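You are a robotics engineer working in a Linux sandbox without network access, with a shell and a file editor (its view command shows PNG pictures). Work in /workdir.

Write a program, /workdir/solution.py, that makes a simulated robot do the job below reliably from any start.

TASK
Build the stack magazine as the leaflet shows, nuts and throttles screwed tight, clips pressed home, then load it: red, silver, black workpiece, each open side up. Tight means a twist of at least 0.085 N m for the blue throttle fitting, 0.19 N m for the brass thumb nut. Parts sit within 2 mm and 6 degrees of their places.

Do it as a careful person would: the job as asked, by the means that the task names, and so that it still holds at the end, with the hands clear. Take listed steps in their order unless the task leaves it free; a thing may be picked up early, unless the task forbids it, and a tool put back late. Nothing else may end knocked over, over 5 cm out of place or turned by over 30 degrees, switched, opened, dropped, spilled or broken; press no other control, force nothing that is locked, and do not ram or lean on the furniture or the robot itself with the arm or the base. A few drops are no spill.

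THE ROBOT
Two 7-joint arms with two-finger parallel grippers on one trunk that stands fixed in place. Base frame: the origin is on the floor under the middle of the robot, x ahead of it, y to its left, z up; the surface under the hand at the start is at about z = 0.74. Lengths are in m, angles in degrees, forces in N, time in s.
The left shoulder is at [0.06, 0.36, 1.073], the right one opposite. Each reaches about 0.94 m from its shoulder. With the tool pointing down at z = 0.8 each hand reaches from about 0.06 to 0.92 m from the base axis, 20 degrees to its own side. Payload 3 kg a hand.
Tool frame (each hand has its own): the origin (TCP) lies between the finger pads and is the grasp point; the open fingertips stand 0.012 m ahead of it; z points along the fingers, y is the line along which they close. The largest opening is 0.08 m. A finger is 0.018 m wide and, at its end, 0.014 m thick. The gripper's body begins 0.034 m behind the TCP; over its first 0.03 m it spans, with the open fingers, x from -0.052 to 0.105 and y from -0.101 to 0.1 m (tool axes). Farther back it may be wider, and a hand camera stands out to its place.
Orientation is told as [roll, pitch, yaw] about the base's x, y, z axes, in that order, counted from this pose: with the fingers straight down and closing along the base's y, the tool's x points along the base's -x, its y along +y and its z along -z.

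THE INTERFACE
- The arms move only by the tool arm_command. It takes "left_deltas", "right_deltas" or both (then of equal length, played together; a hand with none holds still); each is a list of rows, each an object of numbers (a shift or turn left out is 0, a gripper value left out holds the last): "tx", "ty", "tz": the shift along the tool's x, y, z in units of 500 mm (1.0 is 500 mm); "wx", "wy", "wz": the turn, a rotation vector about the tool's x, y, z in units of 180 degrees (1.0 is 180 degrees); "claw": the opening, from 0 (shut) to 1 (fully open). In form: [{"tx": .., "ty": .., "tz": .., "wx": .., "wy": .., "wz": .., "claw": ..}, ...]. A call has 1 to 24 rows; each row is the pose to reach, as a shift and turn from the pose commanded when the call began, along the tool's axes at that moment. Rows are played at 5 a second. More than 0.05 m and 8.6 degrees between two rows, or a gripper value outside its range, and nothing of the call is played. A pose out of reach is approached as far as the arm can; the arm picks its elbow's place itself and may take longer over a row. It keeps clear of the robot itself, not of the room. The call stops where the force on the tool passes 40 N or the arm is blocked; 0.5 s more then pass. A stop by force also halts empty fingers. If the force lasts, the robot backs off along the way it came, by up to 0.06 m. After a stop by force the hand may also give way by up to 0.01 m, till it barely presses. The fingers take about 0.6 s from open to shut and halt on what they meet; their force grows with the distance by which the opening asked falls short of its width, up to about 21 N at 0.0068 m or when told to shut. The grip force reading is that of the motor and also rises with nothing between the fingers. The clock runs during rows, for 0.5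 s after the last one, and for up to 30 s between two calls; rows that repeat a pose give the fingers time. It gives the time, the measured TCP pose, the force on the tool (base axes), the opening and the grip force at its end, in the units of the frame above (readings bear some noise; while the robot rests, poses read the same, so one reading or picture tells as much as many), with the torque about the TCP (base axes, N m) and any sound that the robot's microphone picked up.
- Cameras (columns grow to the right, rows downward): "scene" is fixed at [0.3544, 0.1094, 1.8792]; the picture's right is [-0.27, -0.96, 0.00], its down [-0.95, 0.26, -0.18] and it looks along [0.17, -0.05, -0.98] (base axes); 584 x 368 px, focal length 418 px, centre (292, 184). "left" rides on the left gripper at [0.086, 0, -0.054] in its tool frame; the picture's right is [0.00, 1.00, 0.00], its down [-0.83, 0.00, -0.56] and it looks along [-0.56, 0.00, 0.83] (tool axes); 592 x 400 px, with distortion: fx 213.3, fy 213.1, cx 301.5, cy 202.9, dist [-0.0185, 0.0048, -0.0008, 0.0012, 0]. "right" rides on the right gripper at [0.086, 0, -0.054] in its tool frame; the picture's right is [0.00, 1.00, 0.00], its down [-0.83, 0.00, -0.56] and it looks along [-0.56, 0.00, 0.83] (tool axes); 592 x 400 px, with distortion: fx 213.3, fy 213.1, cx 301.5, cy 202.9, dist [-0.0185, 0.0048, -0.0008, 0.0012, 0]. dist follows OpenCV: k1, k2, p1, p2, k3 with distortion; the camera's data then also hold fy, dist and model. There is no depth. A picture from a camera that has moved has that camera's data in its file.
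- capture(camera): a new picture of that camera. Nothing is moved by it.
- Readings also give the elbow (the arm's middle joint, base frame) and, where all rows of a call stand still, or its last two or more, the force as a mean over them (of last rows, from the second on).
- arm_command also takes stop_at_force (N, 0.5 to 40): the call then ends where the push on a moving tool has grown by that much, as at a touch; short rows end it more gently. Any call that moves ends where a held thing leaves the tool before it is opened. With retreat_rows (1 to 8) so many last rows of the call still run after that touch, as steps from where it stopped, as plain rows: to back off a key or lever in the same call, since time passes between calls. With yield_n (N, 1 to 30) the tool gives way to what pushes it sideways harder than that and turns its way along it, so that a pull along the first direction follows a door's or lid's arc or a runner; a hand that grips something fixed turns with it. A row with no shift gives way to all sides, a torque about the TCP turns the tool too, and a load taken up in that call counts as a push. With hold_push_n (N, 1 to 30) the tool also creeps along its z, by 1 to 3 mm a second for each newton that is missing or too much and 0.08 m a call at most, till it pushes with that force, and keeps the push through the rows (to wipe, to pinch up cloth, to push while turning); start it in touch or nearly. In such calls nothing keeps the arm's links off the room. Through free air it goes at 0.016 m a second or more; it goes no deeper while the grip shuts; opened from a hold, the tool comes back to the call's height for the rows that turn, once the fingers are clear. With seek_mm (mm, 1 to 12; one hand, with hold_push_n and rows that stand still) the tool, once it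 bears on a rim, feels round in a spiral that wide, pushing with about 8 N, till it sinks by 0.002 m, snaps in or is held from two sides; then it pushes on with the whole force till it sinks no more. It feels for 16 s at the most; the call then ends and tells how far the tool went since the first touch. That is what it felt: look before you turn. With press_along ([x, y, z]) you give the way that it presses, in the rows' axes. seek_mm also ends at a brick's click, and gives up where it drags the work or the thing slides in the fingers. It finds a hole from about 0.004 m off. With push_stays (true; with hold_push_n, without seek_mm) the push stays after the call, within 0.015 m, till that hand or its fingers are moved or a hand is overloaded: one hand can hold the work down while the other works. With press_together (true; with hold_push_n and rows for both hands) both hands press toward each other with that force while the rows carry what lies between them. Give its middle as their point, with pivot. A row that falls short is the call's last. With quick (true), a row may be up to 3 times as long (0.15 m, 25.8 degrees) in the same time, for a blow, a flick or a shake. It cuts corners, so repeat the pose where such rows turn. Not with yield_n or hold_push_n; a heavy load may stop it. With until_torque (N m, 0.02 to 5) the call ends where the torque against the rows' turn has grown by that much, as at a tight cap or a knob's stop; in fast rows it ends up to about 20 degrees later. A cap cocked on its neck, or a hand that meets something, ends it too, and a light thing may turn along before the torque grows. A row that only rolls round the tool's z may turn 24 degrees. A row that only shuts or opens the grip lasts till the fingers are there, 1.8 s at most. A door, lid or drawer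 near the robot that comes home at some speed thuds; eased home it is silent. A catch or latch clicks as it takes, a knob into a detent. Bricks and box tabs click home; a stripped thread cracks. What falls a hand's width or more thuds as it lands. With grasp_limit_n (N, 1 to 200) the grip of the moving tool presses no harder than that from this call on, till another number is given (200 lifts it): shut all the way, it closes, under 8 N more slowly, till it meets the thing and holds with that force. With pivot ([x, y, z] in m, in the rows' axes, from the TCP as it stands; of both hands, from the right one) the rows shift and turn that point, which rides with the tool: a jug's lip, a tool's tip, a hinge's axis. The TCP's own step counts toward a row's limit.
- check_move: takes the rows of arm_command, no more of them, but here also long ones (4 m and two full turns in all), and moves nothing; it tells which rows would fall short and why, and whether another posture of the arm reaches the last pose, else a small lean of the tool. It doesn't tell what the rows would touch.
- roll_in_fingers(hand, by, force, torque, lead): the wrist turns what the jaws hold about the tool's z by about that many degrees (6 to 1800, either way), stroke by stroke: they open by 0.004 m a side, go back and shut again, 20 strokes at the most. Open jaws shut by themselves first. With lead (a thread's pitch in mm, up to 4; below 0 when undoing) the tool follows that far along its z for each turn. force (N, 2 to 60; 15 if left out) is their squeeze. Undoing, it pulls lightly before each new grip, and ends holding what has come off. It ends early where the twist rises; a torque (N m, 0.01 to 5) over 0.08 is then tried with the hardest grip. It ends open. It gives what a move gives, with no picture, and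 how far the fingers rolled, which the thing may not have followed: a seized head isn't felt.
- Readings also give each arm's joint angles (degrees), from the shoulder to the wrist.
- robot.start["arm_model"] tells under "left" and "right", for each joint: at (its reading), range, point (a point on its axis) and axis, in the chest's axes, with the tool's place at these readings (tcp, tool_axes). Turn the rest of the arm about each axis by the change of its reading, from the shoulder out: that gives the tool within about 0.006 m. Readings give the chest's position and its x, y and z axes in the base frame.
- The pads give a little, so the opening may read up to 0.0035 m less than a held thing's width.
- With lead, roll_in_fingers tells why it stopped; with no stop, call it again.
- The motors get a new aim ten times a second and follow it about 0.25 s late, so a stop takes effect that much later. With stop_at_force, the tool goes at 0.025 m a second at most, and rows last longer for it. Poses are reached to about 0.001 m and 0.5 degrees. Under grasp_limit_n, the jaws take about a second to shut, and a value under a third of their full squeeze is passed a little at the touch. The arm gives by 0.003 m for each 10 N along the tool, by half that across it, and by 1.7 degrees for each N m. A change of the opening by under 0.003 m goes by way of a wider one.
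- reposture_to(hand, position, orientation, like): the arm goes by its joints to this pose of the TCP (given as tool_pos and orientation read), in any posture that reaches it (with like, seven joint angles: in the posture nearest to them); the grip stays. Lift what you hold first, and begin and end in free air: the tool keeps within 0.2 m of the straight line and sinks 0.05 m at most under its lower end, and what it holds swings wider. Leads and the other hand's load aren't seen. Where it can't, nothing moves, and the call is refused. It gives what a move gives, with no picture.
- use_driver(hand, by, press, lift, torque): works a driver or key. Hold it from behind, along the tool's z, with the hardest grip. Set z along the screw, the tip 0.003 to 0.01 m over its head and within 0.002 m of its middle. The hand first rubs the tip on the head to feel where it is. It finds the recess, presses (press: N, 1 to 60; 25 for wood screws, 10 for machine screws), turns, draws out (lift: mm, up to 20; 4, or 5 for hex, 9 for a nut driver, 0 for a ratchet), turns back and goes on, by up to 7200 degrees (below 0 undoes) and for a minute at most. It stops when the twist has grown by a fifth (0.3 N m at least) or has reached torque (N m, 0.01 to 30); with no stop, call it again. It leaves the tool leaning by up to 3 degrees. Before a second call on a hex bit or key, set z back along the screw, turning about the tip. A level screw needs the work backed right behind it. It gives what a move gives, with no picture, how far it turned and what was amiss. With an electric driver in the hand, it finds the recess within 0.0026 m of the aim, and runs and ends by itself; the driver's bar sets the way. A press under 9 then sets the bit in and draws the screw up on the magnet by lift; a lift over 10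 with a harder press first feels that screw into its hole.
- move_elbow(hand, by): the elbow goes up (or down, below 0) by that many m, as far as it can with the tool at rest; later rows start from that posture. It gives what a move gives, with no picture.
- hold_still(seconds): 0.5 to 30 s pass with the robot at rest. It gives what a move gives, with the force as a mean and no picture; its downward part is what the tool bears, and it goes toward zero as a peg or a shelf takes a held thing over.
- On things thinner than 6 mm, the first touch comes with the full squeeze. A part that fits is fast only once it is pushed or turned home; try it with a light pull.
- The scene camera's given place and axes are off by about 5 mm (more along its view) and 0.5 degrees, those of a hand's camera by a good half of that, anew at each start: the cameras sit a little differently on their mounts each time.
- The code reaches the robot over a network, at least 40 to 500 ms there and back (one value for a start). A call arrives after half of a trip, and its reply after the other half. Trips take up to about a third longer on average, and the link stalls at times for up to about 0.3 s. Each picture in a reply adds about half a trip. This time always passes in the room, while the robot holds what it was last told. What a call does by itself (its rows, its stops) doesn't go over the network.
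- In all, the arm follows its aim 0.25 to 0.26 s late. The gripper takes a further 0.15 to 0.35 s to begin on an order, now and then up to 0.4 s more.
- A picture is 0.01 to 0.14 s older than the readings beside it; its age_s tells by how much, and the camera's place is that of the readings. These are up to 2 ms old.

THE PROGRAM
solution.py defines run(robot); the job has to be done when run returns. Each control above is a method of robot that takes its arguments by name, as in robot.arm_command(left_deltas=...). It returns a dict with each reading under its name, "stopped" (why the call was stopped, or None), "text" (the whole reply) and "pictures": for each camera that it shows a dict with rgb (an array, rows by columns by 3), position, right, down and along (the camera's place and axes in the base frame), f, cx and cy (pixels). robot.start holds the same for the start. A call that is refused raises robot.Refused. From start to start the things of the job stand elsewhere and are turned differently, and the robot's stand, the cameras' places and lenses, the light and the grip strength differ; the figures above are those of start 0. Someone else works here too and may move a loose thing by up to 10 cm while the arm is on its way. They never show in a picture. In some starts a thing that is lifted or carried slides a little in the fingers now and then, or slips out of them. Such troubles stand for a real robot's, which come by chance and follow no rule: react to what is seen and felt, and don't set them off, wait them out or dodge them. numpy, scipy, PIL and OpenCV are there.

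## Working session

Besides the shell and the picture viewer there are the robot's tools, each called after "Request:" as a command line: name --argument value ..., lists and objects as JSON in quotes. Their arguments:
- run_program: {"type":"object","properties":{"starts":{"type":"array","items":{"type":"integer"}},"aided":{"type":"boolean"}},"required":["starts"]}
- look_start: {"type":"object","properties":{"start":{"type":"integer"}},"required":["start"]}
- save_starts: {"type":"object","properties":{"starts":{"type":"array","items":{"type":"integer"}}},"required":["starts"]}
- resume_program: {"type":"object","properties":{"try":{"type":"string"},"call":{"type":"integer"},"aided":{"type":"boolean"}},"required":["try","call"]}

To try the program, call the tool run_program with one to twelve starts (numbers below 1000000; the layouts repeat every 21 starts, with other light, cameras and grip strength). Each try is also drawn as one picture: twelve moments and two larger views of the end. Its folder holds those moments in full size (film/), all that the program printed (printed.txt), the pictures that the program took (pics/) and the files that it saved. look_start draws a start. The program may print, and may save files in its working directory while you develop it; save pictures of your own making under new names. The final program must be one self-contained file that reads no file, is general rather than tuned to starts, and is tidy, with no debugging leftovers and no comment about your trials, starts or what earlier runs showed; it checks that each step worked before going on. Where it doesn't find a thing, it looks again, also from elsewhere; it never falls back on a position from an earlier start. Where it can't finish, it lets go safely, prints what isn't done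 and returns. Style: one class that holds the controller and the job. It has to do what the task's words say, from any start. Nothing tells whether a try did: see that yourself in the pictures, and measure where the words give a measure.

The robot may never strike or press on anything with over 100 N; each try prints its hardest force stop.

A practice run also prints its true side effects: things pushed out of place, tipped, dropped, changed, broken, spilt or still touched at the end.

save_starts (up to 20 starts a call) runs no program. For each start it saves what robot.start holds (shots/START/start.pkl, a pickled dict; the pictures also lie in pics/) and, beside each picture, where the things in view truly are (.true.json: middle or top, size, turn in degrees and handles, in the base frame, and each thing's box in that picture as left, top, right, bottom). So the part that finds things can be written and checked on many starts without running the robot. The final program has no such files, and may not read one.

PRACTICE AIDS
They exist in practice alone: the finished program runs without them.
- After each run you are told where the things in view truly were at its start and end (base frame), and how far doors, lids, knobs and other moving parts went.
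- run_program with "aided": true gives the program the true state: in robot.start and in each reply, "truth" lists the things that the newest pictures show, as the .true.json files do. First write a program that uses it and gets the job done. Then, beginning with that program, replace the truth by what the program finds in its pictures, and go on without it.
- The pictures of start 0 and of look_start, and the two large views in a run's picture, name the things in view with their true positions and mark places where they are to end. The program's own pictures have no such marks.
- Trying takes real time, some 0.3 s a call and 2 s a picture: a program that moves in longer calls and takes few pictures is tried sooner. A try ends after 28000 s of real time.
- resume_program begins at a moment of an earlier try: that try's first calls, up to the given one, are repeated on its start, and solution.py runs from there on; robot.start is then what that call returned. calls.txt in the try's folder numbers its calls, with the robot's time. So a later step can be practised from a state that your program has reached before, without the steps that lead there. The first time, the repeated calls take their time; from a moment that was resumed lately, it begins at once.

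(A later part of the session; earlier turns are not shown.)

```bash
cd /workdir/dev; sed -n 1,330p src/d_job.py
```

```text
class Assembler:
    """Drives both arms through the leaflet's steps and keeps track of where every loose part is."""

    def __init__(self, robot):
        self.robot = robot
        self.readings = dict(robot.start)
        self.mounts = {hand: MOUNT.copy() for hand in HANDS}
        self.tones = {}
        self.parts, self.done = [], []
        self.furniture = np.zeros(SPOTS.shape[:2], np.float32)
        self.plate = self.free = self.load = None
        self.clips_home = 0

    # ------------------------------------------------------------ arms

    def call(self, control, **arguments):
        """Works one of the robot's controls; counts the clips that snap in or pop out, and notices a lost load."""
        reply = getattr(self.robot, control)(**arguments)
        self.readings.update(reply)
        sounds = str(reply.get("heard", ""))
        self.clips_home += sounds.count("snap") - sounds.count("pop")
        if self.load and self.gap(self.load.hand) < self.load.width - 0.006:
            part, self.load = self.load, None
            part.frame, part.lost = self.tool(part.hand) @ part.held, True
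            raise RuntimeError(f"the {part.name} slipped out of the fingers")
        return reply

    def tool(self, hand):
        rotation = Rotation.from_euler("xyz", self.readings[f"{hand}_orientation"], degrees=True).as_matrix()
        return pose(self.readings[f"{hand}_tool_pos"], rotation) @ DOWN

    def gap(self, hand):
        return self.readings[f"{hand}_finger_gap"]

    def play(self, paths, gap=None, **options):
        """Sends each hand along its poses, counted from where it is measured to be; False if the call was stopped."""
        origins = {hand: self.tool(hand) for hand in paths}
        for first in range(0, len(next(iter(paths.values()))), 24):
            rows = {}
            for hand, path in paths.items():
                goals = path[first:first + 24]
                steps = [untwist(inv(origins[hand]) @ goal) / np.repeat([0.5, np.pi], 3) for goal in goals]
                rows[f"{hand}_deltas"] = [dict(zip(("tx", "ty", "tz", "wx", "wy", "wz"), map(float, s))) for s in steps]
                if gap is not None:
                    rows[f"{hand}_deltas"][0]["claw"] = float(np.clip(gap / 0.08, 0, 1))
                origins[hand] = goals[-1]
            stopped = self.call("arm_command", **rows, **options)["stopped"]
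            if stopped or any(norm((self.tool(hand) - origins[hand])[:3, 3]) > 0.015 for hand in paths):
                return False
        return True

    def line(self, hand, goal, stride):
        start = self.tool(hand)
        way, spin = (goal - start)[:3, 3], untwist(inv(start) @ goal)[3:]
        count = int(max(norm(way) / stride, np.degrees(norm(spin)) / 6)) + 1
        return [shift(*way * k / count) @ start @ twist(np.r_[0, 0, 0, spin * k / count]) for k in range(1, count + 1)]

    def move(self, hand, goal, stride=0.015, **options):
        return self.play({hand: self.line(hand, goal, stride)}, **options)

    def lift(self, hand, height, stride=0.015, **options):
        return self.move(hand, raised(self.tool(hand), height), stride, **options)

    def set_gap(self, hand, gap):
        self.play({hand: [self.tool(hand)]}, gap)

    def heights(self, *without):
        return with_parts(self.furniture, [p for p in self.parts if not any(p is other for other in without)])

    def follow_route(self, hand, goal, gap=None):
        """An empty hand goes high over the table; one that carries a part goes lower and more slowly."""
        points, floor, stride = hand_points(round(max(self.gap(hand), gap or 0), 3)), 0.08, 0.04
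        if self.load and self.load.hand == hand:
            points, floor, stride = np.r_[points, apply(self.load.held, skin(self.load.shape, 0.008))], 0.025, 0.025
        heights = np.maximum(padded(self.heights(self.load))[-1], TABLE + floor)
        return self.play({hand: route(hand, self.tool(hand), goal, points, heights, stride)}, gap)

    def travel(self, hand, goal, gap=None):
        """Takes the hand to a pose, over and round whatever is in the way; an arm that is wound up is unwound first."""
        for attempt in range(3):
            if attempt or abs(self.readings[f"{hand}_joint angles"][2]) > 75:
                aloft = tool_at((0.62, 0.3 * side_of(hand), 1.05), (0, 0, 0), 0)
                self.lift(hand, 0.04)
                self.follow_route(hand, aloft)
                self.call("reposture_to", hand=hand, position=aloft[:3, 3].tolist(), orientation=[0, 0, 0],
                          like=[0, 10, 0, 115, 0, 55, 0])
            if self.follow_route(hand, goal, gap):
                return
        raise RuntimeError(f"the {hand} arm was held up on its way")

    def park(self, hand):
        rest = tool_at((0.58, 0.56 * side_of(hand), 1.05), (0, 0, 0), 0)
        if norm((self.tool(hand) - rest)[:3, 3]) > 0.03:
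            self.travel(hand, rest)

    def approach(self, hand, goal):
        """Clears the other arm away and takes this one's open hand to the goal."""
        self.park(other_hand(hand))
        self.travel(hand, goal, None if self.load else 0.08)

    # ------------------------------------------------------------ eyes

    def look(self, hand):
        picture = self.robot.capture(camera=hand)["pictures"][hand]
        axes = np.array([picture["right"], picture["down"], picture["along"]]).T
        told = pose(picture["position"], Rotation.from_matrix(axes).as_matrix()) @ inv(MOUNT)
        apart = untwist(inv(told) @ self.tool(hand))
        image = cv2.GaussianBlur(np.float32(picture["rgb"]), (0, 0), 0.6)
        view = Record(hand=hand, tool=told @ twist(apart / 2 * (norm(apart[:3]) < 0.0015)), mount=self.mounts[hand],
                      gap=self.gap(hand), image=image, level=float(np.median(image)), fx=picture["f"],
                      fy=picture.get("fy", picture["f"]), cx=picture["cx"], cy=picture["cy"],
                      dist=picture.get("dist", np.zeros(5)))
        if hand in self.tones:
            label_colours(view, self.tones[hand])
        return view

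    def look_from(self, hand, point, yaw):
        """A view with the fingers straight down at this point, or as near to it as the arm reaches."""
        goal = tool_at(point, (0, 0, 0), yaw)
        while stretch(hand, goal) > 0.69:
            goal = shift(-0.01) @ goal
        self.approach(hand, goal)
        return self.look(hand)

    def look_round(self, point):
        """Three views of the table round a point."""
        hand = self.load.hand if self.load else nearer_hand(point)
        x, y = max(point[0], 0.42), np.clip(point[1], -0.45, 0.45)
        return [self.look_from(hand, (x + ahead, y + aside, TABLE + 0.17), 0)
                for ahead, aside in ((-0.03, 0.09), (0.07, 0), (-0.03, -0.09))]

    def scan(self):
        """Views of the whole table, from both hands at once."""
        views = []
        for x, y in ((0.38, 0.42), (0.38, 0.17), (0.58, 0.17), (0.76, 0.17), (0.76, 0.41), (0.58, 0.42)):
            paths = {hand: self.line(hand, tool_at((x, y * side_of(hand), 1.045), (0, 0, 0), 0), 0.04) for hand in HANDS}
            rows = max(map(len, paths.values())) + 1
            self.play({hand: path + path[-1:] * (rows - len(path)) for hand, path in paths.items()})
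            views += [self.look(hand) for hand in HANDS]
        return views

    def others(self, part):
        return [p for p in self.parts if p is not part and not p.lost and distance(p.frame, part.frame) < 0.35]

    def search(self, part, views, area, stances, count=3):
        """Places in the area that look like the part in one of these stances, the likeliest first."""
        others, found = [p for p in self.parts if p is not part and not p.lost], []
        ruled_out = part.misses + [p.frame for p in others if p.name == part.name]
        below = with_parts(np.zeros_like(self.furniture), [p for p in others if p.carrier is not part])
        for stance in stances:
            period = KINDS[part.name].period if upright(stance) else 360
            cell = 0.002 if KINDS[part.name].grips else 0.004
            for score, frame in match_shape(part.shape, stance, views, area, period, count, cell):
                lowest = bounds(part.shape, frame)[0][2] - TABLE
                rise = np.median(below[cells(apply(frame, skin(part.shape, 0.01)))]) * (lowest < 0.005)
                slack = STANDING if stance[2, 2] > 0.9999 and not rise else PROPPED
                trial = rate(part, raised(frame, rise), nearest_views(views, frame), slack, others)
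                trial.score = score - 0.3 * (rise > 0) - 0.15 * (not upright(stance))
                if all(norm((trial.frame - place)[:3, 3]) > 0.012 for place in ruled_out):
                    found.append(trial)
        return sorted(found, key=lambda trial: -trial.merit - trial.score)

    def survey(self):
        """Finds all parts and obstacles, and how each camera sits on its hand."""
        views = self.scan()
        for hand in HANDS:
            self.tones[hand] = table_tone([view for view in views if view.hand == hand])
        for view in views:
            label_colours(view, self.tones[view.hand])
        self.parts = []
        self.plate = self.enlist("plate", views)
        if self.plate.lost:
            raise RuntimeError("the plate is not to be seen")
        self.furniture, self.free = map_furniture(views, self.parts, self.plate)
        x, y = self.plate.frame[:2, 3]
        for hand, (yaw, aside) in product(HANDS, ((75, 0.11), (0, 0.1), (-75, 0.15))):
            views.append(self.look_from(hand, (x - 0.01, y + aside * side_of(hand), 0.88), yaw * side_of(hand)))
        calibrate(self.mounts, self.parts, views, (10, 10, 8, 6, 4, 3, 2.5))
        holder = self.enlist("holder", views)
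        self.parts += [new_part("reed", holder.frame @ shift(x, 0, 0.021), holder) for x in (-0.023, 0.023)]
        for name in KINDS:
            for _ in range(KINDS[name].count - sum(part.name == name for part in self.parts)):
                self.enlist(name, views)
        seen = [part for part in self.parts if not part.lost]
        calibrate(self.mounts, [p for p in seen if p.name in ("plate", "rail", "bridge", "stop")], views, (3, 2.5, 2.5))
        self.furniture, self.free = map_furniture(views, seen, self.plate)

    def enlist(self, name, views):
        """Adds a part of this kind to the known ones, as lost if the views don't show it clearly."""
        part = new_part(name, shift(*np.reshape(WORK_AREA, (2, 2)).mean(1), TABLE))
        found = self.search(part, views, WORK_AREA, [np.eye(4)], KINDS[name].count + 2)
        part.lost = not found or found[0].merit + found[0].score < LIKELY
        part.frame = found[0].frame if found else part.frame
        self.parts.append(part)
        return part

    def settle(self, part, frame):
        """Takes note of a part's place, and of that of the parts that it carries."""
        for rider in self.parts:
            if rider.carrier is part:
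                rider.frame, rider.lost = frame @ inv(part.frame) @ rider.frame, False
        part.frame, part.lost = frame, False

    def locate(self, part):
        """Looks for a part that is not where it was: first round that place, then over the whole table."""
        views = self.look_round(part.frame[:3, 3])
        if part.carrier:
            carriers = self.search(part.carrier, views, around(part.carrier.frame, 0.15), [np.eye(4)])
            if carriers and carriers[0].merit > LIKELY and distance(carriers[0].frame, part.carrier.frame) > 0.004:
                return self.settle(part.carrier, carriers[0].frame)
        found = self.search(part, views, around(part.frame, 0.2), rests(part.name))
        if not found or found[0].merit + found[0].score < SURE:
            for hand in HANDS:
                self.park(hand)
            found = self.search(part, views + self.scan(), WORK_AREA, rests(part.name))
        if not found or found[0].merit + found[0].score < LIKELY:
            raise RuntimeError(f"the {part.name} is not to be seen")
        self.settle(part, found[0].frame)
        part.carrier = None

    def recognise(self, part, view):
        """Takes the part's exact place from a close view; False if the view doesn't show it there."""
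        others, frame = self.others(part), part.frame
        slack = STANDING if frame[2, 2] > 0.9999 else PROPPED
        trials = [rate(part, frame, [view], slack, others)]
        if part.name == "pusher":
            trials.append(rate(part, frame @ turn("z", 180), [view], slack, others))
        nearby = self.search(part, [view], around(frame, 0.05), [shift(*-frame[:2, 3], -TABLE) @ frame], 1)
        best = max(trials + [trial for trial in nearby if trial.merit > trials[0].merit + 0.1], key=lambda t: t.merit)
        if best.support < 0.4 or best.colour < 0.3:
            part.lost = True
            part.misses = part.misses[-2:] + [frame]
            return False
        if part.name == "sensor" and upright(best.frame) and arrow_skew(best, view) > 0:
            best.frame = best.frame @ turn("z", 180)
        self.settle(part, best.frame)
        return True

    def check_neighbours(self, part, view):
        """Marks the parts near this one as lost if the view shows that they are gone; True if all are in place."""
        gone = [other for other in self.others(part) if distance(other.frame, part.frame) < 0.2
                and norm((inv(camera(view)) @ other.frame)[:3, 3]) < 0.3 and vanished(other, view, self.others(other))]
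        for other in gone:
            other.lost = True
        return not gone

    def track_plate(self, view):
        """Takes the plate's place from a view, or looks for it if it has been moved; False in that case."""
        trial = rate(self.plate, self.plate.frame, [view], (4, 4, 0, 0, 0, 2), self.others(self.plate))
        if trial.support < 0.3:
            self.locate(self.plate)
            return False
        self.settle(self.plate, trial.frame)
        return True

    # ------------------------------------------------------------ planning

    def target(self, step):
        """Where the step's part is to be let go, in the base frame."""
        return raised(self.plate.frame @ step.seat, step.fall)

    def picks(self, part, maps):
        """The ways to take up a standing part; slanted jaws are a last resort."""
        found = holds(part.name, part.frame, product(HANDS, upright_grips(part.name, False)), maps)
        if not found or found[0].cost > LOOSE_GRIP:
            slanted = holds(part.name, part.frame, product(HANDS, upright_grips(part.name, True)), maps)
            found += [hold for hold in slanted if swings_free(part, hold, maps)]
        return sorted(found, key=lambda hold: hold.cost)

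    def free_spots(self, part, rest, heights, shun):
        """Frames on the bare table where the part could rest, each with a cost for being crowded or out of the way."""
        room = cv2.distanceTransform(np.uint8((heights == 0) & (self.free > 0)), cv2.DIST_L2, 3) * CELL
        footprint, found = skin(part.shape, 0.01), []
        yaws = range(0, (KINDS[part.name].period or 1) if upright(rest) else 360, 30)
        for x, y in product(np.arange(0.34, 0.82, 0.02), np.arange(-0.4, 0.41, 0.02)):
            place = shift(x, y, TABLE)
            if room[cells(place[:3, 3])] < 0.02 or (shun and distance(place, shun.frame) < 0.18):
                continue
            way = distance(place, part.frame) + distance(place, self.plate.frame)
            far = max(max(norm(place[:2, 3] - shoulder(hand)[:2]) for hand in HANDS) - 0.74, 0)
            for spot in (place @ turn("z", yaw) @ rest for yaw in yaws):
                space = room[cells(apply(spot, footprint))].min()
                if space > 0.012:
                    found.append((spot, 0.04 / min(space, 0.03) + 3 * way + 10 * far))
        found.sort(key=lambda item: item[1])
        return found[:30] + found[30::max(len(found) // 120, 1)]

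    def plan_relay(self, part, picks, rest, seconds=(), shun=None):
        """How to set the part down on the table as in `rest`, where one of the second holds can take it up again."""
        heights = self.heights(part)
        maps, plans = padded(heights), []
        for spot, crowding in self.free_spots(part, rest, heights, shun) if picks else ():
            onward = min((second.cost + take.cost for second in seconds
                          for take in holds(part.name, spot, [(second.hand, second.grip)], maps)), default=np.inf)
            for pick in best_of_each_hand(picks) if onward < np.inf or not seconds else ():
                for put in holds(part.name, spot, [(pick.hand, pick.grip)], maps, taking=False):
                    cost = pick.cost + put.cost - put.grip.cost + crowding + (onward if seconds else 0)
                    plans.append(Record(cost=cost + KINDS[part.name].relay, part=part, hold=pick, spot=spot))
        return cheapest(plans)

    def plan_righting(self, part, maps):
        """How to give a toppled part a quarter turn, or to move it to where there is room for that."""
        rest, turned, turning, moving = righting(part)
        turns, moves = (holds(part.name, part.frame, product(HANDS, grips), maps) for grips in (turning, moving))
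        seconds = [Record(hand=hand, grip=grip, cost=20) for hand, grip in product(HANDS, turning)]
        return self.plan_relay(part, turns, turned) or self.plan_relay(part, moves, rest, seconds)

    def plan(self, part, step, *without):
        """How to take the part up: for its place in one go, or else for a free spot where it can be gripped anew."""
        maps = padded(self.heights(part, *without))
        if not upright(part.frame):
            return self.plan_righting(part, maps)
        firm = [grip for grip in upright_grips(part.name, False) if grip.cost < LOOSE_GRIP]
        picks, places = self.picks(part, maps), holds(part.name, self.target(step), product(HANDS, firm), maps)
        for place in places:
            place.cost *= 2
        direct = cheapest(Record(cost=pick.cost + place.cost, part=part, hold=pick, spot=None)
                          for pick, place in product(picks, places) if pick.hand == place.hand and pick.grip is place.grip)
        if not places or (direct and direct.cost < picks[0].cost + places[0].cost + KINDS[part.name].relay + 2):
            return direct
        return cheapest([direct, self.plan_relay(part, picks, np.eye(4), best_of_each_hand(places))])

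    def plan_clearing(self, part, step):
        """How to take a loose part out of the way that keeps the hand from this one."""
        near = [other for other in self.others(part) if KINDS[other.name].grips and upright(other.frame)
                and not other.carrier and distance(other.frame, part.frame) < 0.22]
        plans = []
        for other in sorted(near, key=lambda other: distance(other.frame, part.frame))[:4]:
```

```bash
cd /workdir/dev; sed -n 331,800p src/d_job.py
```

```text
            after = self.plan(part, step, other)
            plan = after and self.plan_relay(other, self.picks(other, padded(self.heights(other))), np.eye(4), shun=part)
            if plan:
                plan.cost += after.cost
                plans.append(plan)
        return cheapest(plans)

    def next_move(self, step):
        spares = [part for part in self.parts if part.name == step.name and not part.lost]
        plan = cheapest(self.plan(part, step) for part in spares)
        if not plan or plan.cost > AWKWARD:
            plan = cheapest([plan, *(self.plan_clearing(part, step) for part in spares)])
        if not plan:
            raise RuntimeError(f"no hand can get at the {step.name}")
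        return plan

    # ------------------------------------------------------------ handling

    def pick(self, part, hold):
        """Grips the part and lifts it; False if a close look or the fingers tell that it lies otherwise than planned."""
        hand, grip = hold.hand, hold.grip
        planned = part.frame @ hold.spin @ grip.approach
        self.approach(hand, raised(planned, 0.06))
        view = self.look(hand)
        if not self.recognise(part, view) or not self.check_neighbours(part, view):
            return False
        spin = min(spins(part.name, part.frame), key=lambda spin: angle(inv(planned) @ part.frame @ spin @ grip.approach))
        goal = part.frame @ spin @ grip.approach
        if angle(inv(planned) @ goal) > 12 or distance(planned, goal) > 0.012:
            return False
        self.move(hand, raised(goal, 0.03), gap=grip.gap, stop_at_force=10)
        if self.move(hand, raised(goal, 0.007), 0.005, stop_at_force=6):
            self.move(hand, goal, 0.003, stop_at_force=6)
        if (self.tool(hand) - goal)[2, 3] < 0.003:
            self.set_gap(hand, 0)
        if abs(self.gap(hand) + 0.001 - grip.width) > 0.004:
            self.set_gap(hand, grip.gap)
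            self.lift(hand, 0.06)
            return False
        square = angle(inv(grip.approach) @ grip.pose) < 1
        part.held = inv(self.tool(hand)) @ part.frame @ spin if square else inv(grip.pose)
        part.held[1, 3] = inv(grip.pose)[1, 3]
        part.hand, part.width, part.carrier, part.misses, self.load = hand, grip.width, None, [], part
        self.lift(hand, 0.025, 0.01)
        return True

    def measure_held(self, view):
        """Finds how the held part sits in the fingers, where it may have slid or swung."""
        part, trials = self.load, []
        for slide in SLIDES:
            guess = view.tool @ slide @ part.held
            trials.append(rate(part, guess, [view], (2, 0.3, 1.5, 1, 3, 1), self.others(part), view.tool))
            trials[-1].merit += 0.08 * (len(trials) == 1)
        part.frame = max(trials, key=lambda trial: trial.merit).frame
        part.held = inv(view.tool) @ part.frame

    def best_spin(self, frame):
        """The turn of the held part at this frame that suits the arm best."""
        part = self.load
        maps, points = padded(self.heights(part)), hand_points(round(part.width + 0.008, 3))
        tools = [(spin, frame @ spin @ inv(part.held)) for spin in spins(part.name, frame)]
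        return min(tools, key=lambda item: (pose_cost(part.hand, item[1], points, maps), stretch(part.hand, item[1])
                                            + abs(wrist_turn(part.hand, item[1])) / 1000))[0]

    def release(self):
        part, self.load = self.load, None
        part.frame = self.tool(part.hand) @ part.held
        self.set_gap(part.hand, part.width + 0.008)
        self.withdraw(part.hand)

    def withdraw(self, hand):
        self.lift(hand, 0.03, 0.008)
        self.lift(hand, 0.03, gap=0.08)

    def put_down(self, spot):
        part, hand = self.load, self.load.hand
        spot = spot @ self.best_spin(spot)
        self.travel(hand, raised(spot @ inv(part.held), 0.025))
        self.measure_held(self.look(hand))
        goal = spot @ inv(part.held)
        if self.move(hand, raised(goal, 0.006), 0.005, stop_at_force=5):
            self.move(hand, raised(goal, -0.005), 0.002, stop_at_force=3)
        self.release()
        part.frame = shift(*(part.frame - spot)[:2, 3]) @ spot

    def let_go(self):
        """Sets a part that is still in the hand down on a free spot."""
        part = self.load
        if part:
            self.lift(part.hand, KINDS[part.name].entry + 0.01, 0.01)
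            grip = Record(pose=inv(part.held), gap=round(part.width + 0.008, 3), cost=0)
            rest = min(rests(part.name), key=lambda rest: -rest[2, :3] @ (self.tool(part.hand) @ part.held)[2, :3])
            plan = self.plan_relay(part, [Record(hand=part.hand, grip=grip, cost=0)], rest)
            if not plan:
                raise RuntimeError(f"there is no room to set the {part.name} down")
            self.put_down(plan.spot)

    def fetch(self, step):
        """Gets a part for this step into a hand, in a grip that will do at its place."""
        for _ in range(12):
            for part in [part for part in self.parts if part.lost]:
                try:
                    self.locate(part)
                except RuntimeError:
                    if part is self.plate or all(p.lost for p in self.parts if p.name == step.name):
                        raise
            plan = self.next_move(step)
            if self.pick(plan.part, plan.hold):
                if plan.spot is None:
                    return plan.part
                self.put_down(plan.spot)
        raise RuntimeError(f"the {step.name} could not be picked up")

    # ------------------------------------------------------------ the job

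    def exact_target(self, step, view):
        """The step's target, moved along with the part that it lies on, as the view shows that one."""
        if not step.base:
            return self.target(step)
        base = next(done for done in self.done if done.name == step.base)
        rest = Record(shape=assembly([done for done in self.done if done is not base and not done.fall]), frame=self.plate.frame)
        frame = self.plate.frame @ base.seat
        trial = rate(new_part(base.name, frame), frame, [view], (1, 1, 0, 0, 0, 0.5), [rest, self.load])
        return (trial.frame @ inv(frame) if trial.support > 0.35 else np.eye(4)) @ self.target(step)

    def line_up(self, step):
        """Brings the held part just over its place and returns the tool's pose at which it would be there."""
        part, hand, entry = self.load, self.load.hand, KINDS[step.name].entry
        for _ in range(4):
            spin = self.best_spin(self.target(step))
            above = raised(self.target(step) @ spin @ inv(part.held), entry + 0.02)
            if distance(above, self.tool(hand)) < 0.01 and angle(inv(above) @ self.tool(hand)) < 10:
                self.move(hand, above, 0.008)
            else:
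                self.travel(hand, above)
            view = self.look(hand)
            self.measure_held(view)
            if self.track_plate(view):
                goal = self.exact_target(step, view) @ spin @ inv(part.held)
                if distance(goal, above) < 0.006 and angle(inv(goal) @ above) < 4:
                    self.move(hand, raised(goal, entry + 0.009), 0.004)
                    self.move(hand, raised(goal, entry + 0.003), 0.002)
                    return goal
        raise RuntimeError(f"the {step.name} could not be lined up")

    def insert(self, step):
        """Lowers the held part into its place by feel and lets it go there."""
        hand, kind = self.load.hand, KINDS[step.name]

        def short():
            return (self.tool(hand) - goal)[2, 3]

        def snapped():
            return kind.clips and self.clips_home > clips_before

        for _ in range(3):
            goal, clips_before = raised(self.line_up(step), kind.thread), self.clips_home
            self.move(hand, raised(goal, 0 if step.fall else -0.005), 0.003, stop_at_force=5)
            for _ in range(2):
                if short() > 0.002 and not snapped():
                    self.play({hand: [self.tool(hand)] * 3}, hold_push_n=6 if step.fall else 10, seek_mm=3,
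                              press_along=(-self.tool(hand)[2, :3]).tolist())
            if kind.clips and not snapped() and short() < kind.entry - 0.002:
                self.lift(hand, -short() - 0.008, 0.003, stop_at_force=18)
            if snapped() or short() < (0.002 if kind.clips or kind.thread else kind.entry - 0.003):
                if step.name == "pusher" and short() < 0.002:
                    self.centre(step)
                return self.release()
            self.lift(hand, kind.entry + 0.005 - short(), 0.006)
        raise RuntimeError(f"the {step.name} would not go in")

    def centre(self, step):
        """Shifts a held part that has play in its place to the middle of it."""
        part, hand = self.load, self.load.hand
        self.lift(hand, 0.005, 0.003)
        view = self.look(hand)
        self.measure_held(view)
        self.track_plate(view)
        goal = self.target(step) @ inv(part.held)
        self.move(hand, raised(goal, 0.002), 0.002, stop_at_force=5)
        self.move(hand, raised(goal, -0.003), 0.002, stop_at_force=4)

    def secure_clips(self):
        """If a clip has popped, presses the clipped parts down with shut fingers until it has snapped home again."""
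        clipped = [step for step in self.done if KINDS[step.name].clips]
        for step in clipped:
            if self.clips_home >= len(clipped):
                break
            frame = self.plate.frame @ step.seat
            top = top_view(SHAPES[step.name], np.eye(4), np.zeros((1, 1, 2)))[1].item() / MM
            pushes = [grip(np.eye(4), (0, top + 4, yaw, 0, 0), pitch) for yaw, pitch in product((0, 90, 180, 270), PITCHES)]
            for hold in holds(step.name, frame, product(HANDS, pushes), padded(self.heights()))[:1]:
                goal = frame @ hold.spin @ hold.grip.pose
                self.approach(hold.hand, raised(goal, 0.04))
                self.move(hold.hand, raised(goal, 0.008), 0.008, gap=0, stop_at_force=6)
                self.move(hold.hand, raised(goal, -0.01), 0.002, stop_at_force=12)
                self.withdraw(hold.hand)
        self.clips_home = len(clipped)

    def screw(self, part, step):
        """Turns a nut or a throttle on its thread until the twist has twice reached its torque; returns the hand."""
        kind, hand = KINDS[part.name], nearer_hand(part.frame[:3, 3])
        point = np.r_[part.frame[:2, 3], self.target(step)[2, 3] + kind.turn_at]
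        outward = np.cross(point - shoulder(hand), UP)
        leans = [np.radians(degrees) * outward / norm(outward) for degrees in range(15)]
        lean = next((lean for lean in leans if stretch(hand, tool_at(point, lean, 0)) < 0.708), leans[-1])
        point[2] += 0.02 * norm(lean)
        stops, at_work = 0, False
        for _ in range(int(kind.thread / (2 * LEAD * MM)) + 6):
            if not at_work:
                self.secure_clips()
                goal = tool_at(point, lean, middle_yaw(hand, point))
                self.approach(hand, raised(goal, 0.03))
                self.move(hand, raised(goal, 0.007), 0.005, gap=(kind.grips[0][3] + 12) * MM, stop_at_force=6)
                self.move(hand, goal, 0.003, stop_at_force=6)
            for _ in range(2):
                if abs(self.tool(hand)[2, 3] - point[2]) > 0.0006:
                    self.lift(hand, point[2] - self.tool(hand)[2, 3], 0.002, stop_at_force=6)
            clips_before = self.clips_home
            reply = self.call("roll_in_fingers", hand=hand, by=720, torque=kind.torque, lead=LEAD)
            stops = stops + 1 if "torque asked for" in (reply["stopped"] or "") else 0
            point[:2], at_work = self.tool(hand)[:2, 3], stops < 2 and self.clips_home >= clips_before
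            if not at_work:
                self.set_gap(hand, (kind.grips[0][3] + 12) * MM)
                self.withdraw(hand)
            if stops == 2:
                return hand
        self.set_gap(hand, (kind.grips[0][3] + 12) * MM)
        self.withdraw(hand)
        raise RuntimeError(f"the {part.name} did not come tight")

    def inspect(self, part, step, hand, height=0.0, leeway=0.0):
        """Checks with the camera that the part sits at its place, or this much over it."""
        if step.fall:
            point = self.target(step)[:3, 3]
            yaw = middle_yaw(hand, point)
            view = self.look_from(hand, point + UP * 0.06 + apply(turn("z", yaw), 0.086 * AXES[0]), yaw)
        else:
            view = self.look(hand)
        self.track_plate(view)
        seat, others = raised(self.plate.frame @ step.seat, height), [] if step.fall else self.others(part)
        trials = [rate(part, raised(seat, rise), [view], (1.5, 1.5, 2, 1.5, 1.5, 2), others) for rise in (0, 0.004, 0.008)]
        best = max(trials, key=lambda trial: trial.merit + 0.1 * (trial is trials[0]))
        if best.colour < 0.25:
            part.lost = True
            raise RuntimeError(f"the {part.name} did not stay in its place")
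        if best.support > 0.35 and norm((best.frame - seat)[:3, 3]) > (0.012 if step.fall else 0.003 + leeway):
            part.frame = best.frame
            raise RuntimeError(f"the {part.name} does not sit home")
        part.frame[2, 3] = best.frame[2, 3] if leeway else part.frame[2, 3]

    def in_place(self, step):
        """A part that already sits in the step's place, or on its thread there, after an earlier attempt."""
        seat, thread = self.plate.frame @ step.seat, KINDS[step.name].thread
        for part in self.parts:
            if part.name == step.name and distance(part.frame, seat) < 0.03:
                hand = nearer_hand(seat[:3, 3])
                self.look_from(hand, self.target(step)[:3, 3] + UP * (0.09 + thread), middle_yaw(hand, seat[:3, 3]))
                with suppress(RuntimeError):
                    self.inspect(part, step, hand, thread / 2, thread / 2)
                    part.frame, part.lost = raised(seat, np.clip(part.frame[2, 3] - seat[2, 3], 0, thread)), False
                    return part
        return None

    def mount(self, step):
        part, thread = self.in_place(step), KINDS[step.name].thread
        if not part:
            part = self.fetch(step)
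            self.insert(step)
            self.inspect(part, step, part.hand, thread)
        if thread:
            self.inspect(part, step, self.screw(part, step))
        self.parts = [other for other in self.parts if other is not part]
        self.done.append(step)
        self.plate.shape = assembly([done for done in self.done if not done.fall])

    def persist(self, task, *arguments):
        """Does a task, and after a mishap puts down what is held and tries again."""
        for attempts_left in reversed(range(ATTEMPTS)):
            try:
                self.let_go()
                return task(*arguments)
            except (RuntimeError, self.robot.Refused):
                if not attempts_left:
                    raise

    def run(self):
        try:
            self.persist(self.survey)
            for step in LEAFLET[len(self.done):]:
                self.persist(self.mount, step)
                self.persist(self.secure_clips)
            print("The magazine is built and loaded.")
        except (RuntimeError, self.robot.Refused) as trouble:
            print(f"Stopped: {trouble}. Not done: {', '.join(step.name for step in LEAFLET[len(self.done):])}.")
        for hand in HANDS:
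            with suppress(RuntimeError, self.robot.Refused):
                self.persist(self.park, hand)


def run(robot):
    Assembler(robot).run()
```

```bash
cd /workdir/dev; cat src/a_geom.py
```

```text
"""Builds the stack magazine of the leaflet and loads it, guided by the two hand cameras and by touch."""
from contextlib import suppress
from functools import cache
from itertools import product
from types import SimpleNamespace as Record

import cv2
import numpy as np
from numpy.linalg import inv, norm
from scipy.spatial.transform import Rotation

MM = 1e-3
AXES = np.eye(3)
UP = AXES[2]
HANDS = ("left", "right")
TABLE = 0.74
DOWN = np.diag([-1.0, 1.0, -1.0, 1.0])


# ---------------------------------------------------------------- poses (4 x 4, in m and degrees)

def pose(point=(0, 0, 0), rotation=AXES):
    result = np.eye(4)
    result[:3, :3], result[:3, 3] = rotation, point
    return result


def shift(x=0.0, y=0.0, z=0.0):
    return pose((x, y, z))


def turn(axis, degrees):
    return pose(rotation=Rotation.from_euler(axis, degrees, degrees=True).as_matrix())


def twist(step):
    return pose(step[:3], Rotation.from_rotvec(step[3:]).as_matrix())


def untwist(frame):
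    return np.r_[frame[:3, 3], Rotation.from_matrix(frame[:3, :3]).as_rotvec()]


def apply(frame, points):
    return points @ frame[:3, :3].T + frame[:3, 3]


def heading(frame):
    return np.degrees(np.arctan2(frame[1, 0] - frame[0, 1], frame[0, 0] + frame[1, 1]))


def angle(frame):
    return np.degrees(norm(untwist(frame)[3:]))


def distance(first, second):
    """How far apart two frames lie, seen from above."""
    return norm((first - second)[:2, 3])


def wrap(degrees, period=360):
    return (degrees + period / 2) % period - period / 2


MOUNT = pose((0.086, 0, -0.0537), Rotation.from_matrix([[0, -0.827, -0.562], [1, 0, 0], [0, -0.562, 0.827]]).as_matrix())


# ---------------------------------------------------------------- shapes (given in mm)

def solid(form, low, high, colour, axis=2, sharp=1.0):
    low, high = np.array(low) * MM, np.array(high) * MM
    return Record(form=form, low=np.minimum(low, high), high=np.maximum(low, high), colour=colour, axis=axis,
                  sharp=sharp)


def box(x0, x1, y0, y1, z0, z1, colour=None, sharp=1.0):
    return solid("box", (x0, y0, z0), (x1, y1, z1), colour, sharp=sharp)


def rod(x, y, radius, z0, z1, colour, sharp=1.0):
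    return solid("rod", (x - radius, y - radius, z0), (x + radius, y + radius, z1), colour, sharp=sharp)


def bar(x0, x1, z, radius, colour, sharp=1.0):
    return solid("rod", (x0, -radius, z - radius), (x1, radius, z + radius), colour, 0, sharp)


def ring(x, y, z, radius, colour=None, sharp=1.0):
    """The rim of a hole or of a spot on a level face."""
    return solid("ring", (x - radius, y - radius, z), (x + radius, y + radius, z), colour, sharp=sharp)


def moved(shape, frame):
    """The shape shifted by a frame that is turned by whole half turns at most."""
    corners = [apply(frame, np.array([s.low, s.high])) for s in shape]
    return [Record(**{**vars(s), "low": ends.min(0), "high": ends.max(0)}) for s, ends in zip(shape, corners)]


def outline(shape, eye, step):
    """Points on the edges that face the eye, with their tangents and their worth for a fit."""
    found = []

    def line(a, b, worth):
        length = norm(b - a)
        count, inset = int(length / step + 1.37), min(0.0012 / length, 0.3)
        along = inset + (np.arange(count) + 0.5) / count * (1 - 2 * inset)
        found.append((a + along[:, None] * (b - a), np.tile((b - a) / length, (count, 1)), np.full(count, worth)))

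    for s in shape:
        middle, half = (s.low + s.high) / 2, (s.high - s.low) / 2
        if s.form == "box":
            for k, a, b in product(range(3), (-1, 1), (-1, 1)):
                i, j = (k + 1) % 3, (k + 2) % 3
                edge = middle + AXES[i] * half * a + AXES[j] * half * b
                sight = (eye - edge) / norm(eye - edge)
                facing = sight[i] * a, sight[j] * b
                if max(facing) > 0.06:
                    line(edge - AXES[k] * half, edge + AXES[k] * half, s.sharp * (0.4 if min(facing) > 0 else 1))
            continue
        k, i, j = s.axis, (s.axis + 1) % 3, (s.axis + 2) % 3
        phase = np.linspace(0, 2 * np.pi, max(int(2 * np.pi * half[i] / step), 12), endpoint=False)
        spokes = np.outer(np.cos(phase), AXES[i]) + np.outer(np.sin(phase), AXES[j])
        for end in (1,) if s.form == "ring" else (-1, 1):
            rim = middle + AXES[k] * half * end + half[i] * spokes
            cap, side = (eye - rim)[:, k] * end > 0, np.sum((eye - rim) * spokes, 1) > 0
            worth = cap if s.form == "ring" else np.where(cap & side, 0.4, cap | side)
            found.append((rim, np.cross(AXES[k], spokes), worth * s.sharp))
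        across = (eye - middle) * (1 - AXES[k])
        if s.form == "rod" and norm(across) > 1.3 * half[i]:
            near, across = half[i] / norm(across), across / norm(across)
            for side in (-1, 1):
                edge = middle + half[i] * (near * across + side * np.sqrt(1 - near ** 2) * np.cross(AXES[k], across))
                line(edge - AXES[k] * half, edge + AXES[k] * half, s.sharp)
    points, tangents, worth = (np.concatenate(column) for column in zip(*found))
    return points[worth > 0], tangents[worth > 0], worth[worth > 0]


def trace(shape, origin, rays):
    """How many lengths of each ray lie before the shape (inf if it misses), and which solid it meets."""
    rays = np.where(np.abs(rays) < 1e-12, 1e-12, rays)
    depth, which = np.full(len(rays), np.inf), np.full(len(rays), -1)
    for index, s in enumerate(shape):
        if s.form == "ring" and not s.colour:
            continue
        skin = np.array([1e-4, 1e-4, -1e-4 if s.form == "ring" else 1e-4])
        a, b = (s.low + skin - origin) / rays, (s.high - skin - origin) / rays
        enter, leave = np.minimum(a, b).max(1), np.maximum(a, b).min(1)
        if s.form != "box":
            plane = [(s.axis + 1) % 3, (s.axis + 2) % 3]
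            offset, slope = (origin - (s.low + s.high) / 2)[..., plane], rays[:, plane]
            radius = (s.high - s.low)[plane[0]] / 2 - 1e-4
            square, mixed = np.sum(slope * slope, 1), np.sum(slope * offset, 1)
            spread = mixed ** 2 - square * (np.sum(offset * offset, -1) - radius ** 2)
            root = np.sqrt(np.maximum(spread, 0))
            enter = np.maximum(enter, (-mixed - root) / square)
            leave = np.where(spread > 0, np.minimum(leave, (-mixed + root) / square), -1)
        hit = (leave > enter) & (leave > 0) & (enter <= depth)
        depth[hit], which[hit] = enter[hit], index
    return depth, which


def hidden(shape, eye, points):
    rays = points - eye
    return trace(shape, eye, rays)[0] < 1 - 0.0006 / norm(rays, axis=1)


def gripper(gap):
    """The fingers at this opening and the body behind them, in the tool frame."""
    shape = [box(-36, 33, -101, 101, -90, -35.5)]
    for side in (-1, 1):
        for inner, outer, half, z0, z1 in ((-2.5, 15.5, 10.5, -12, 13), (2, 22, 11.5, -25, -12), (4, 28, 12.5, -40, -25)):
            shape.append(box(-half, half, side * (gap * 500 + inner), side * (gap * 500 + outer), z0, z1))
    return shape


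def plate_shape():
    shape = [box(-180, 180, -48, 48, 3.5, 13.2, "grey"), box(-168.3, -165.8, -8.7, 8.7, 13.2, 26.5, "black")]
    for u in (-154, -66):
        shape.append(box(u - 8.7, u + 8.7, -11.8, 11.8, 13.2, 20.2, "black"))
        shape += [box(u - 8.7, u + 8.7, side * 11.8, side * 14.7, 13.2, 30, "black") for side in (-1, 1)]
    for side in (-1, 1):
        shape += [rod(80 + side * 38, side * 29.5, 2.7, 13.2, 60.5, "grey", 0.5),
                  rod(80 - side * 38, side * 29.5, 2.7, 13.2, 22, "grey", 0.5),
                  rod(165, side * 18, 2.1, 13.2, 20.7, "grey", 0.5)]
    return shape


SHAPES = {
    "plate": plate_shape(),
    "holder": [box(-190, 60, -24, 24, 0, 13.8, "teal"), bar(-47, 47, 25, 9, "grey")],
    "rail": [box(-74.5, 74.5, -8, 8, 0, 27, "gold"), ring(-38, 0, 27, 3.4), ring(38, 0, 27, 3.4)],
    "stop": [box(-9, 9, -27.8, 27.8, 0, 24, "red"), rod(0, -7, 1.8, 24, 30.5, "grey"), rod(0, 7, 1.8, 24, 30.5, "grey")],
    "pusher": [box(-25.7, 48, -20.5, 20.5, 0, 21.5, "grey"), box(-48, -25.7, -20.5, 20.5, 0, 13.2, "grey"),
               ring(-38, 0, 13.2, 3.4, "black")],
    "cylinder": [box(-55, -33, -11, 11, 0, 22, "grey"), box(33, 55, -11, 11, 0, 22, "grey"), bar(-33, 33, 11, 9, "grey"),
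                 bar(55, 74, 11, 2.8, "grey", 0.5), box(74, 90, -7, 7, 8, 14.4, "grey"), ring(82, 0, 14.4, 3.5),
                 ring(-44, 0, 22, 4.9), ring(44, 0, 22, 4.9)],
    "throttle": [rod(0, 0, 4.5, 0, 6, "grey", 0.5), rod(0, 0, 8, 6, 20, "grey", 0.5), rod(0, 0, 7.5, 20, 32.2, "black"),
                 rod(0, 0, 6.4, 32.2, 35, "blue"), ring(0, 0, 35, 2.2)],
    "pin": [rod(0, 0, 6.8, 17.5, 31, "orange"), rod(0, 0, 2.6, 0, 17.5, "grey", 0.5)],
    "sensor": [box(-7.7, 7.7, -12.6, 12.6, 0, 24.3, "green"), bar(-11, -7.7, 14.5, 6, "black", 0.5),
               *(box(x, x + 2.7, -half, half, 24, 24.5, "grey", 0) for x, half in ((-3.7, 1.5), (-1, 2.8), (1.7, 4.1)))],
    "reed": [box(-5.6, 5.6, -11.6, 11.6, 13.3, 22.4, "black"), box(-5.6, 5.6, 9, 11.9, 0, 13.3, "black", 0.5),
             box(-5.6, 5.6, -11.9, -9, 0, 13.3, "black", 0.5), ring(0, 0, 22.9, 1.9, "brass")],
    "bridge": [box(-51, 51, -39, 39, 0, 7.7, "navy"), rod(0, 0, 29, 7.7, 20, "navy"), ring(0, 0, 20, 25.5, "any"),
               ring(38, 29.5, 7.7, 3.6), ring(-38, -29.5, 7.7, 3.6)],
    "nut": [rod(0, 0, 12.1, 9, 21, "brass"), rod(0, 0, 7.6, 0, 9, "brass"), ring(0, 0, 21, 3.2)],
    "tube": [rod(0, 0, 24.8, 0, 70, "clear"), ring(0, 0, 70, 21.6)],
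    **{f"{name} workpiece": [rod(0, 0, 19.8, 0, 25, colour), ring(0, 0, 25, 16.9)]
       for name, colour in (("red", "red"), ("silver", "grey"), ("black", "black"))},
}


# ---------------------------------------------------------------- pictures

def project(view, points):
    """Pixels of points given in the camera's frame."""
    depth = np.maximum(points[..., 2], 1e-4)
    x, y = np.clip(points[..., 0] / depth, -3, 3), np.clip(points[..., 1] / depth, -3, 3)
    k1, k2, p1, p2, k3 = view.dist
    r2 = x * x + y * y
    gain = 1 + r2 * (k1 + r2 * (k2 + r2 * k3))
    return np.stack([view.fx * (x * gain + 2 * p1 * x * y + p2 * (r2 + 2 * x * x)) + view.cx,
                     view.fy * (y * gain + p1 * (r2 + 2 * y * y) + 2 * p2 * x * y) + view.cy], -1)


def sample(image, pixels, smooth=cv2.INTER_LINEAR):
    pixels = pixels.astype(np.float32)
    return cv2.remap(image, pixels[..., 0], pixels[..., 1], smooth, borderMode=cv2.BORDER_REPLICATE)


def find_edges(view, pixels, normals, reach):
    """The offset along each normal of the best colour edge near it, and that edge's contrast."""
    steps = np.arange(-reach - 1.5, reach + 1.51, 0.5)
    lines = pixels[:, None] + steps[None, :, None] * normals[:, None]
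    along = (normals[:, ::-1] * [1, -1])[:, None]
    profile = sum(sample(view.image, lines + k * along, cv2.INTER_CUBIC) for k in (-1, 0, 1)) / 3
    slope, steps = (profile[:, 3:] - profile[:, :-3]) / 1.5, (steps[4:-1] + steps[1:-4]) / 2
    light = slope.mean(2)
    contrast = np.sqrt(light ** 2 + 3 * ((slope - light[..., None]) ** 2).sum(2))
    contrast /= profile.mean((1, 2))[:, None] + 0.5 * view.level
    before, here, after = contrast[:, :-2], contrast[:, 1:-1], contrast[:, 2:]
    offsets = steps + 0.25 * (before - after) / np.minimum(before - 2 * here + after, -1e-9)
    merit = np.where((here >= before) & (here > after), here * np.exp(-0.5 * (steps / (0.6 * reach)) ** 2), 0)
    best = np.arange(len(merit)), merit.argmax(1)
    return np.where(merit[best] > 0, offsets[best], 0), np.where(merit[best] > 0, here[best], 0)
```

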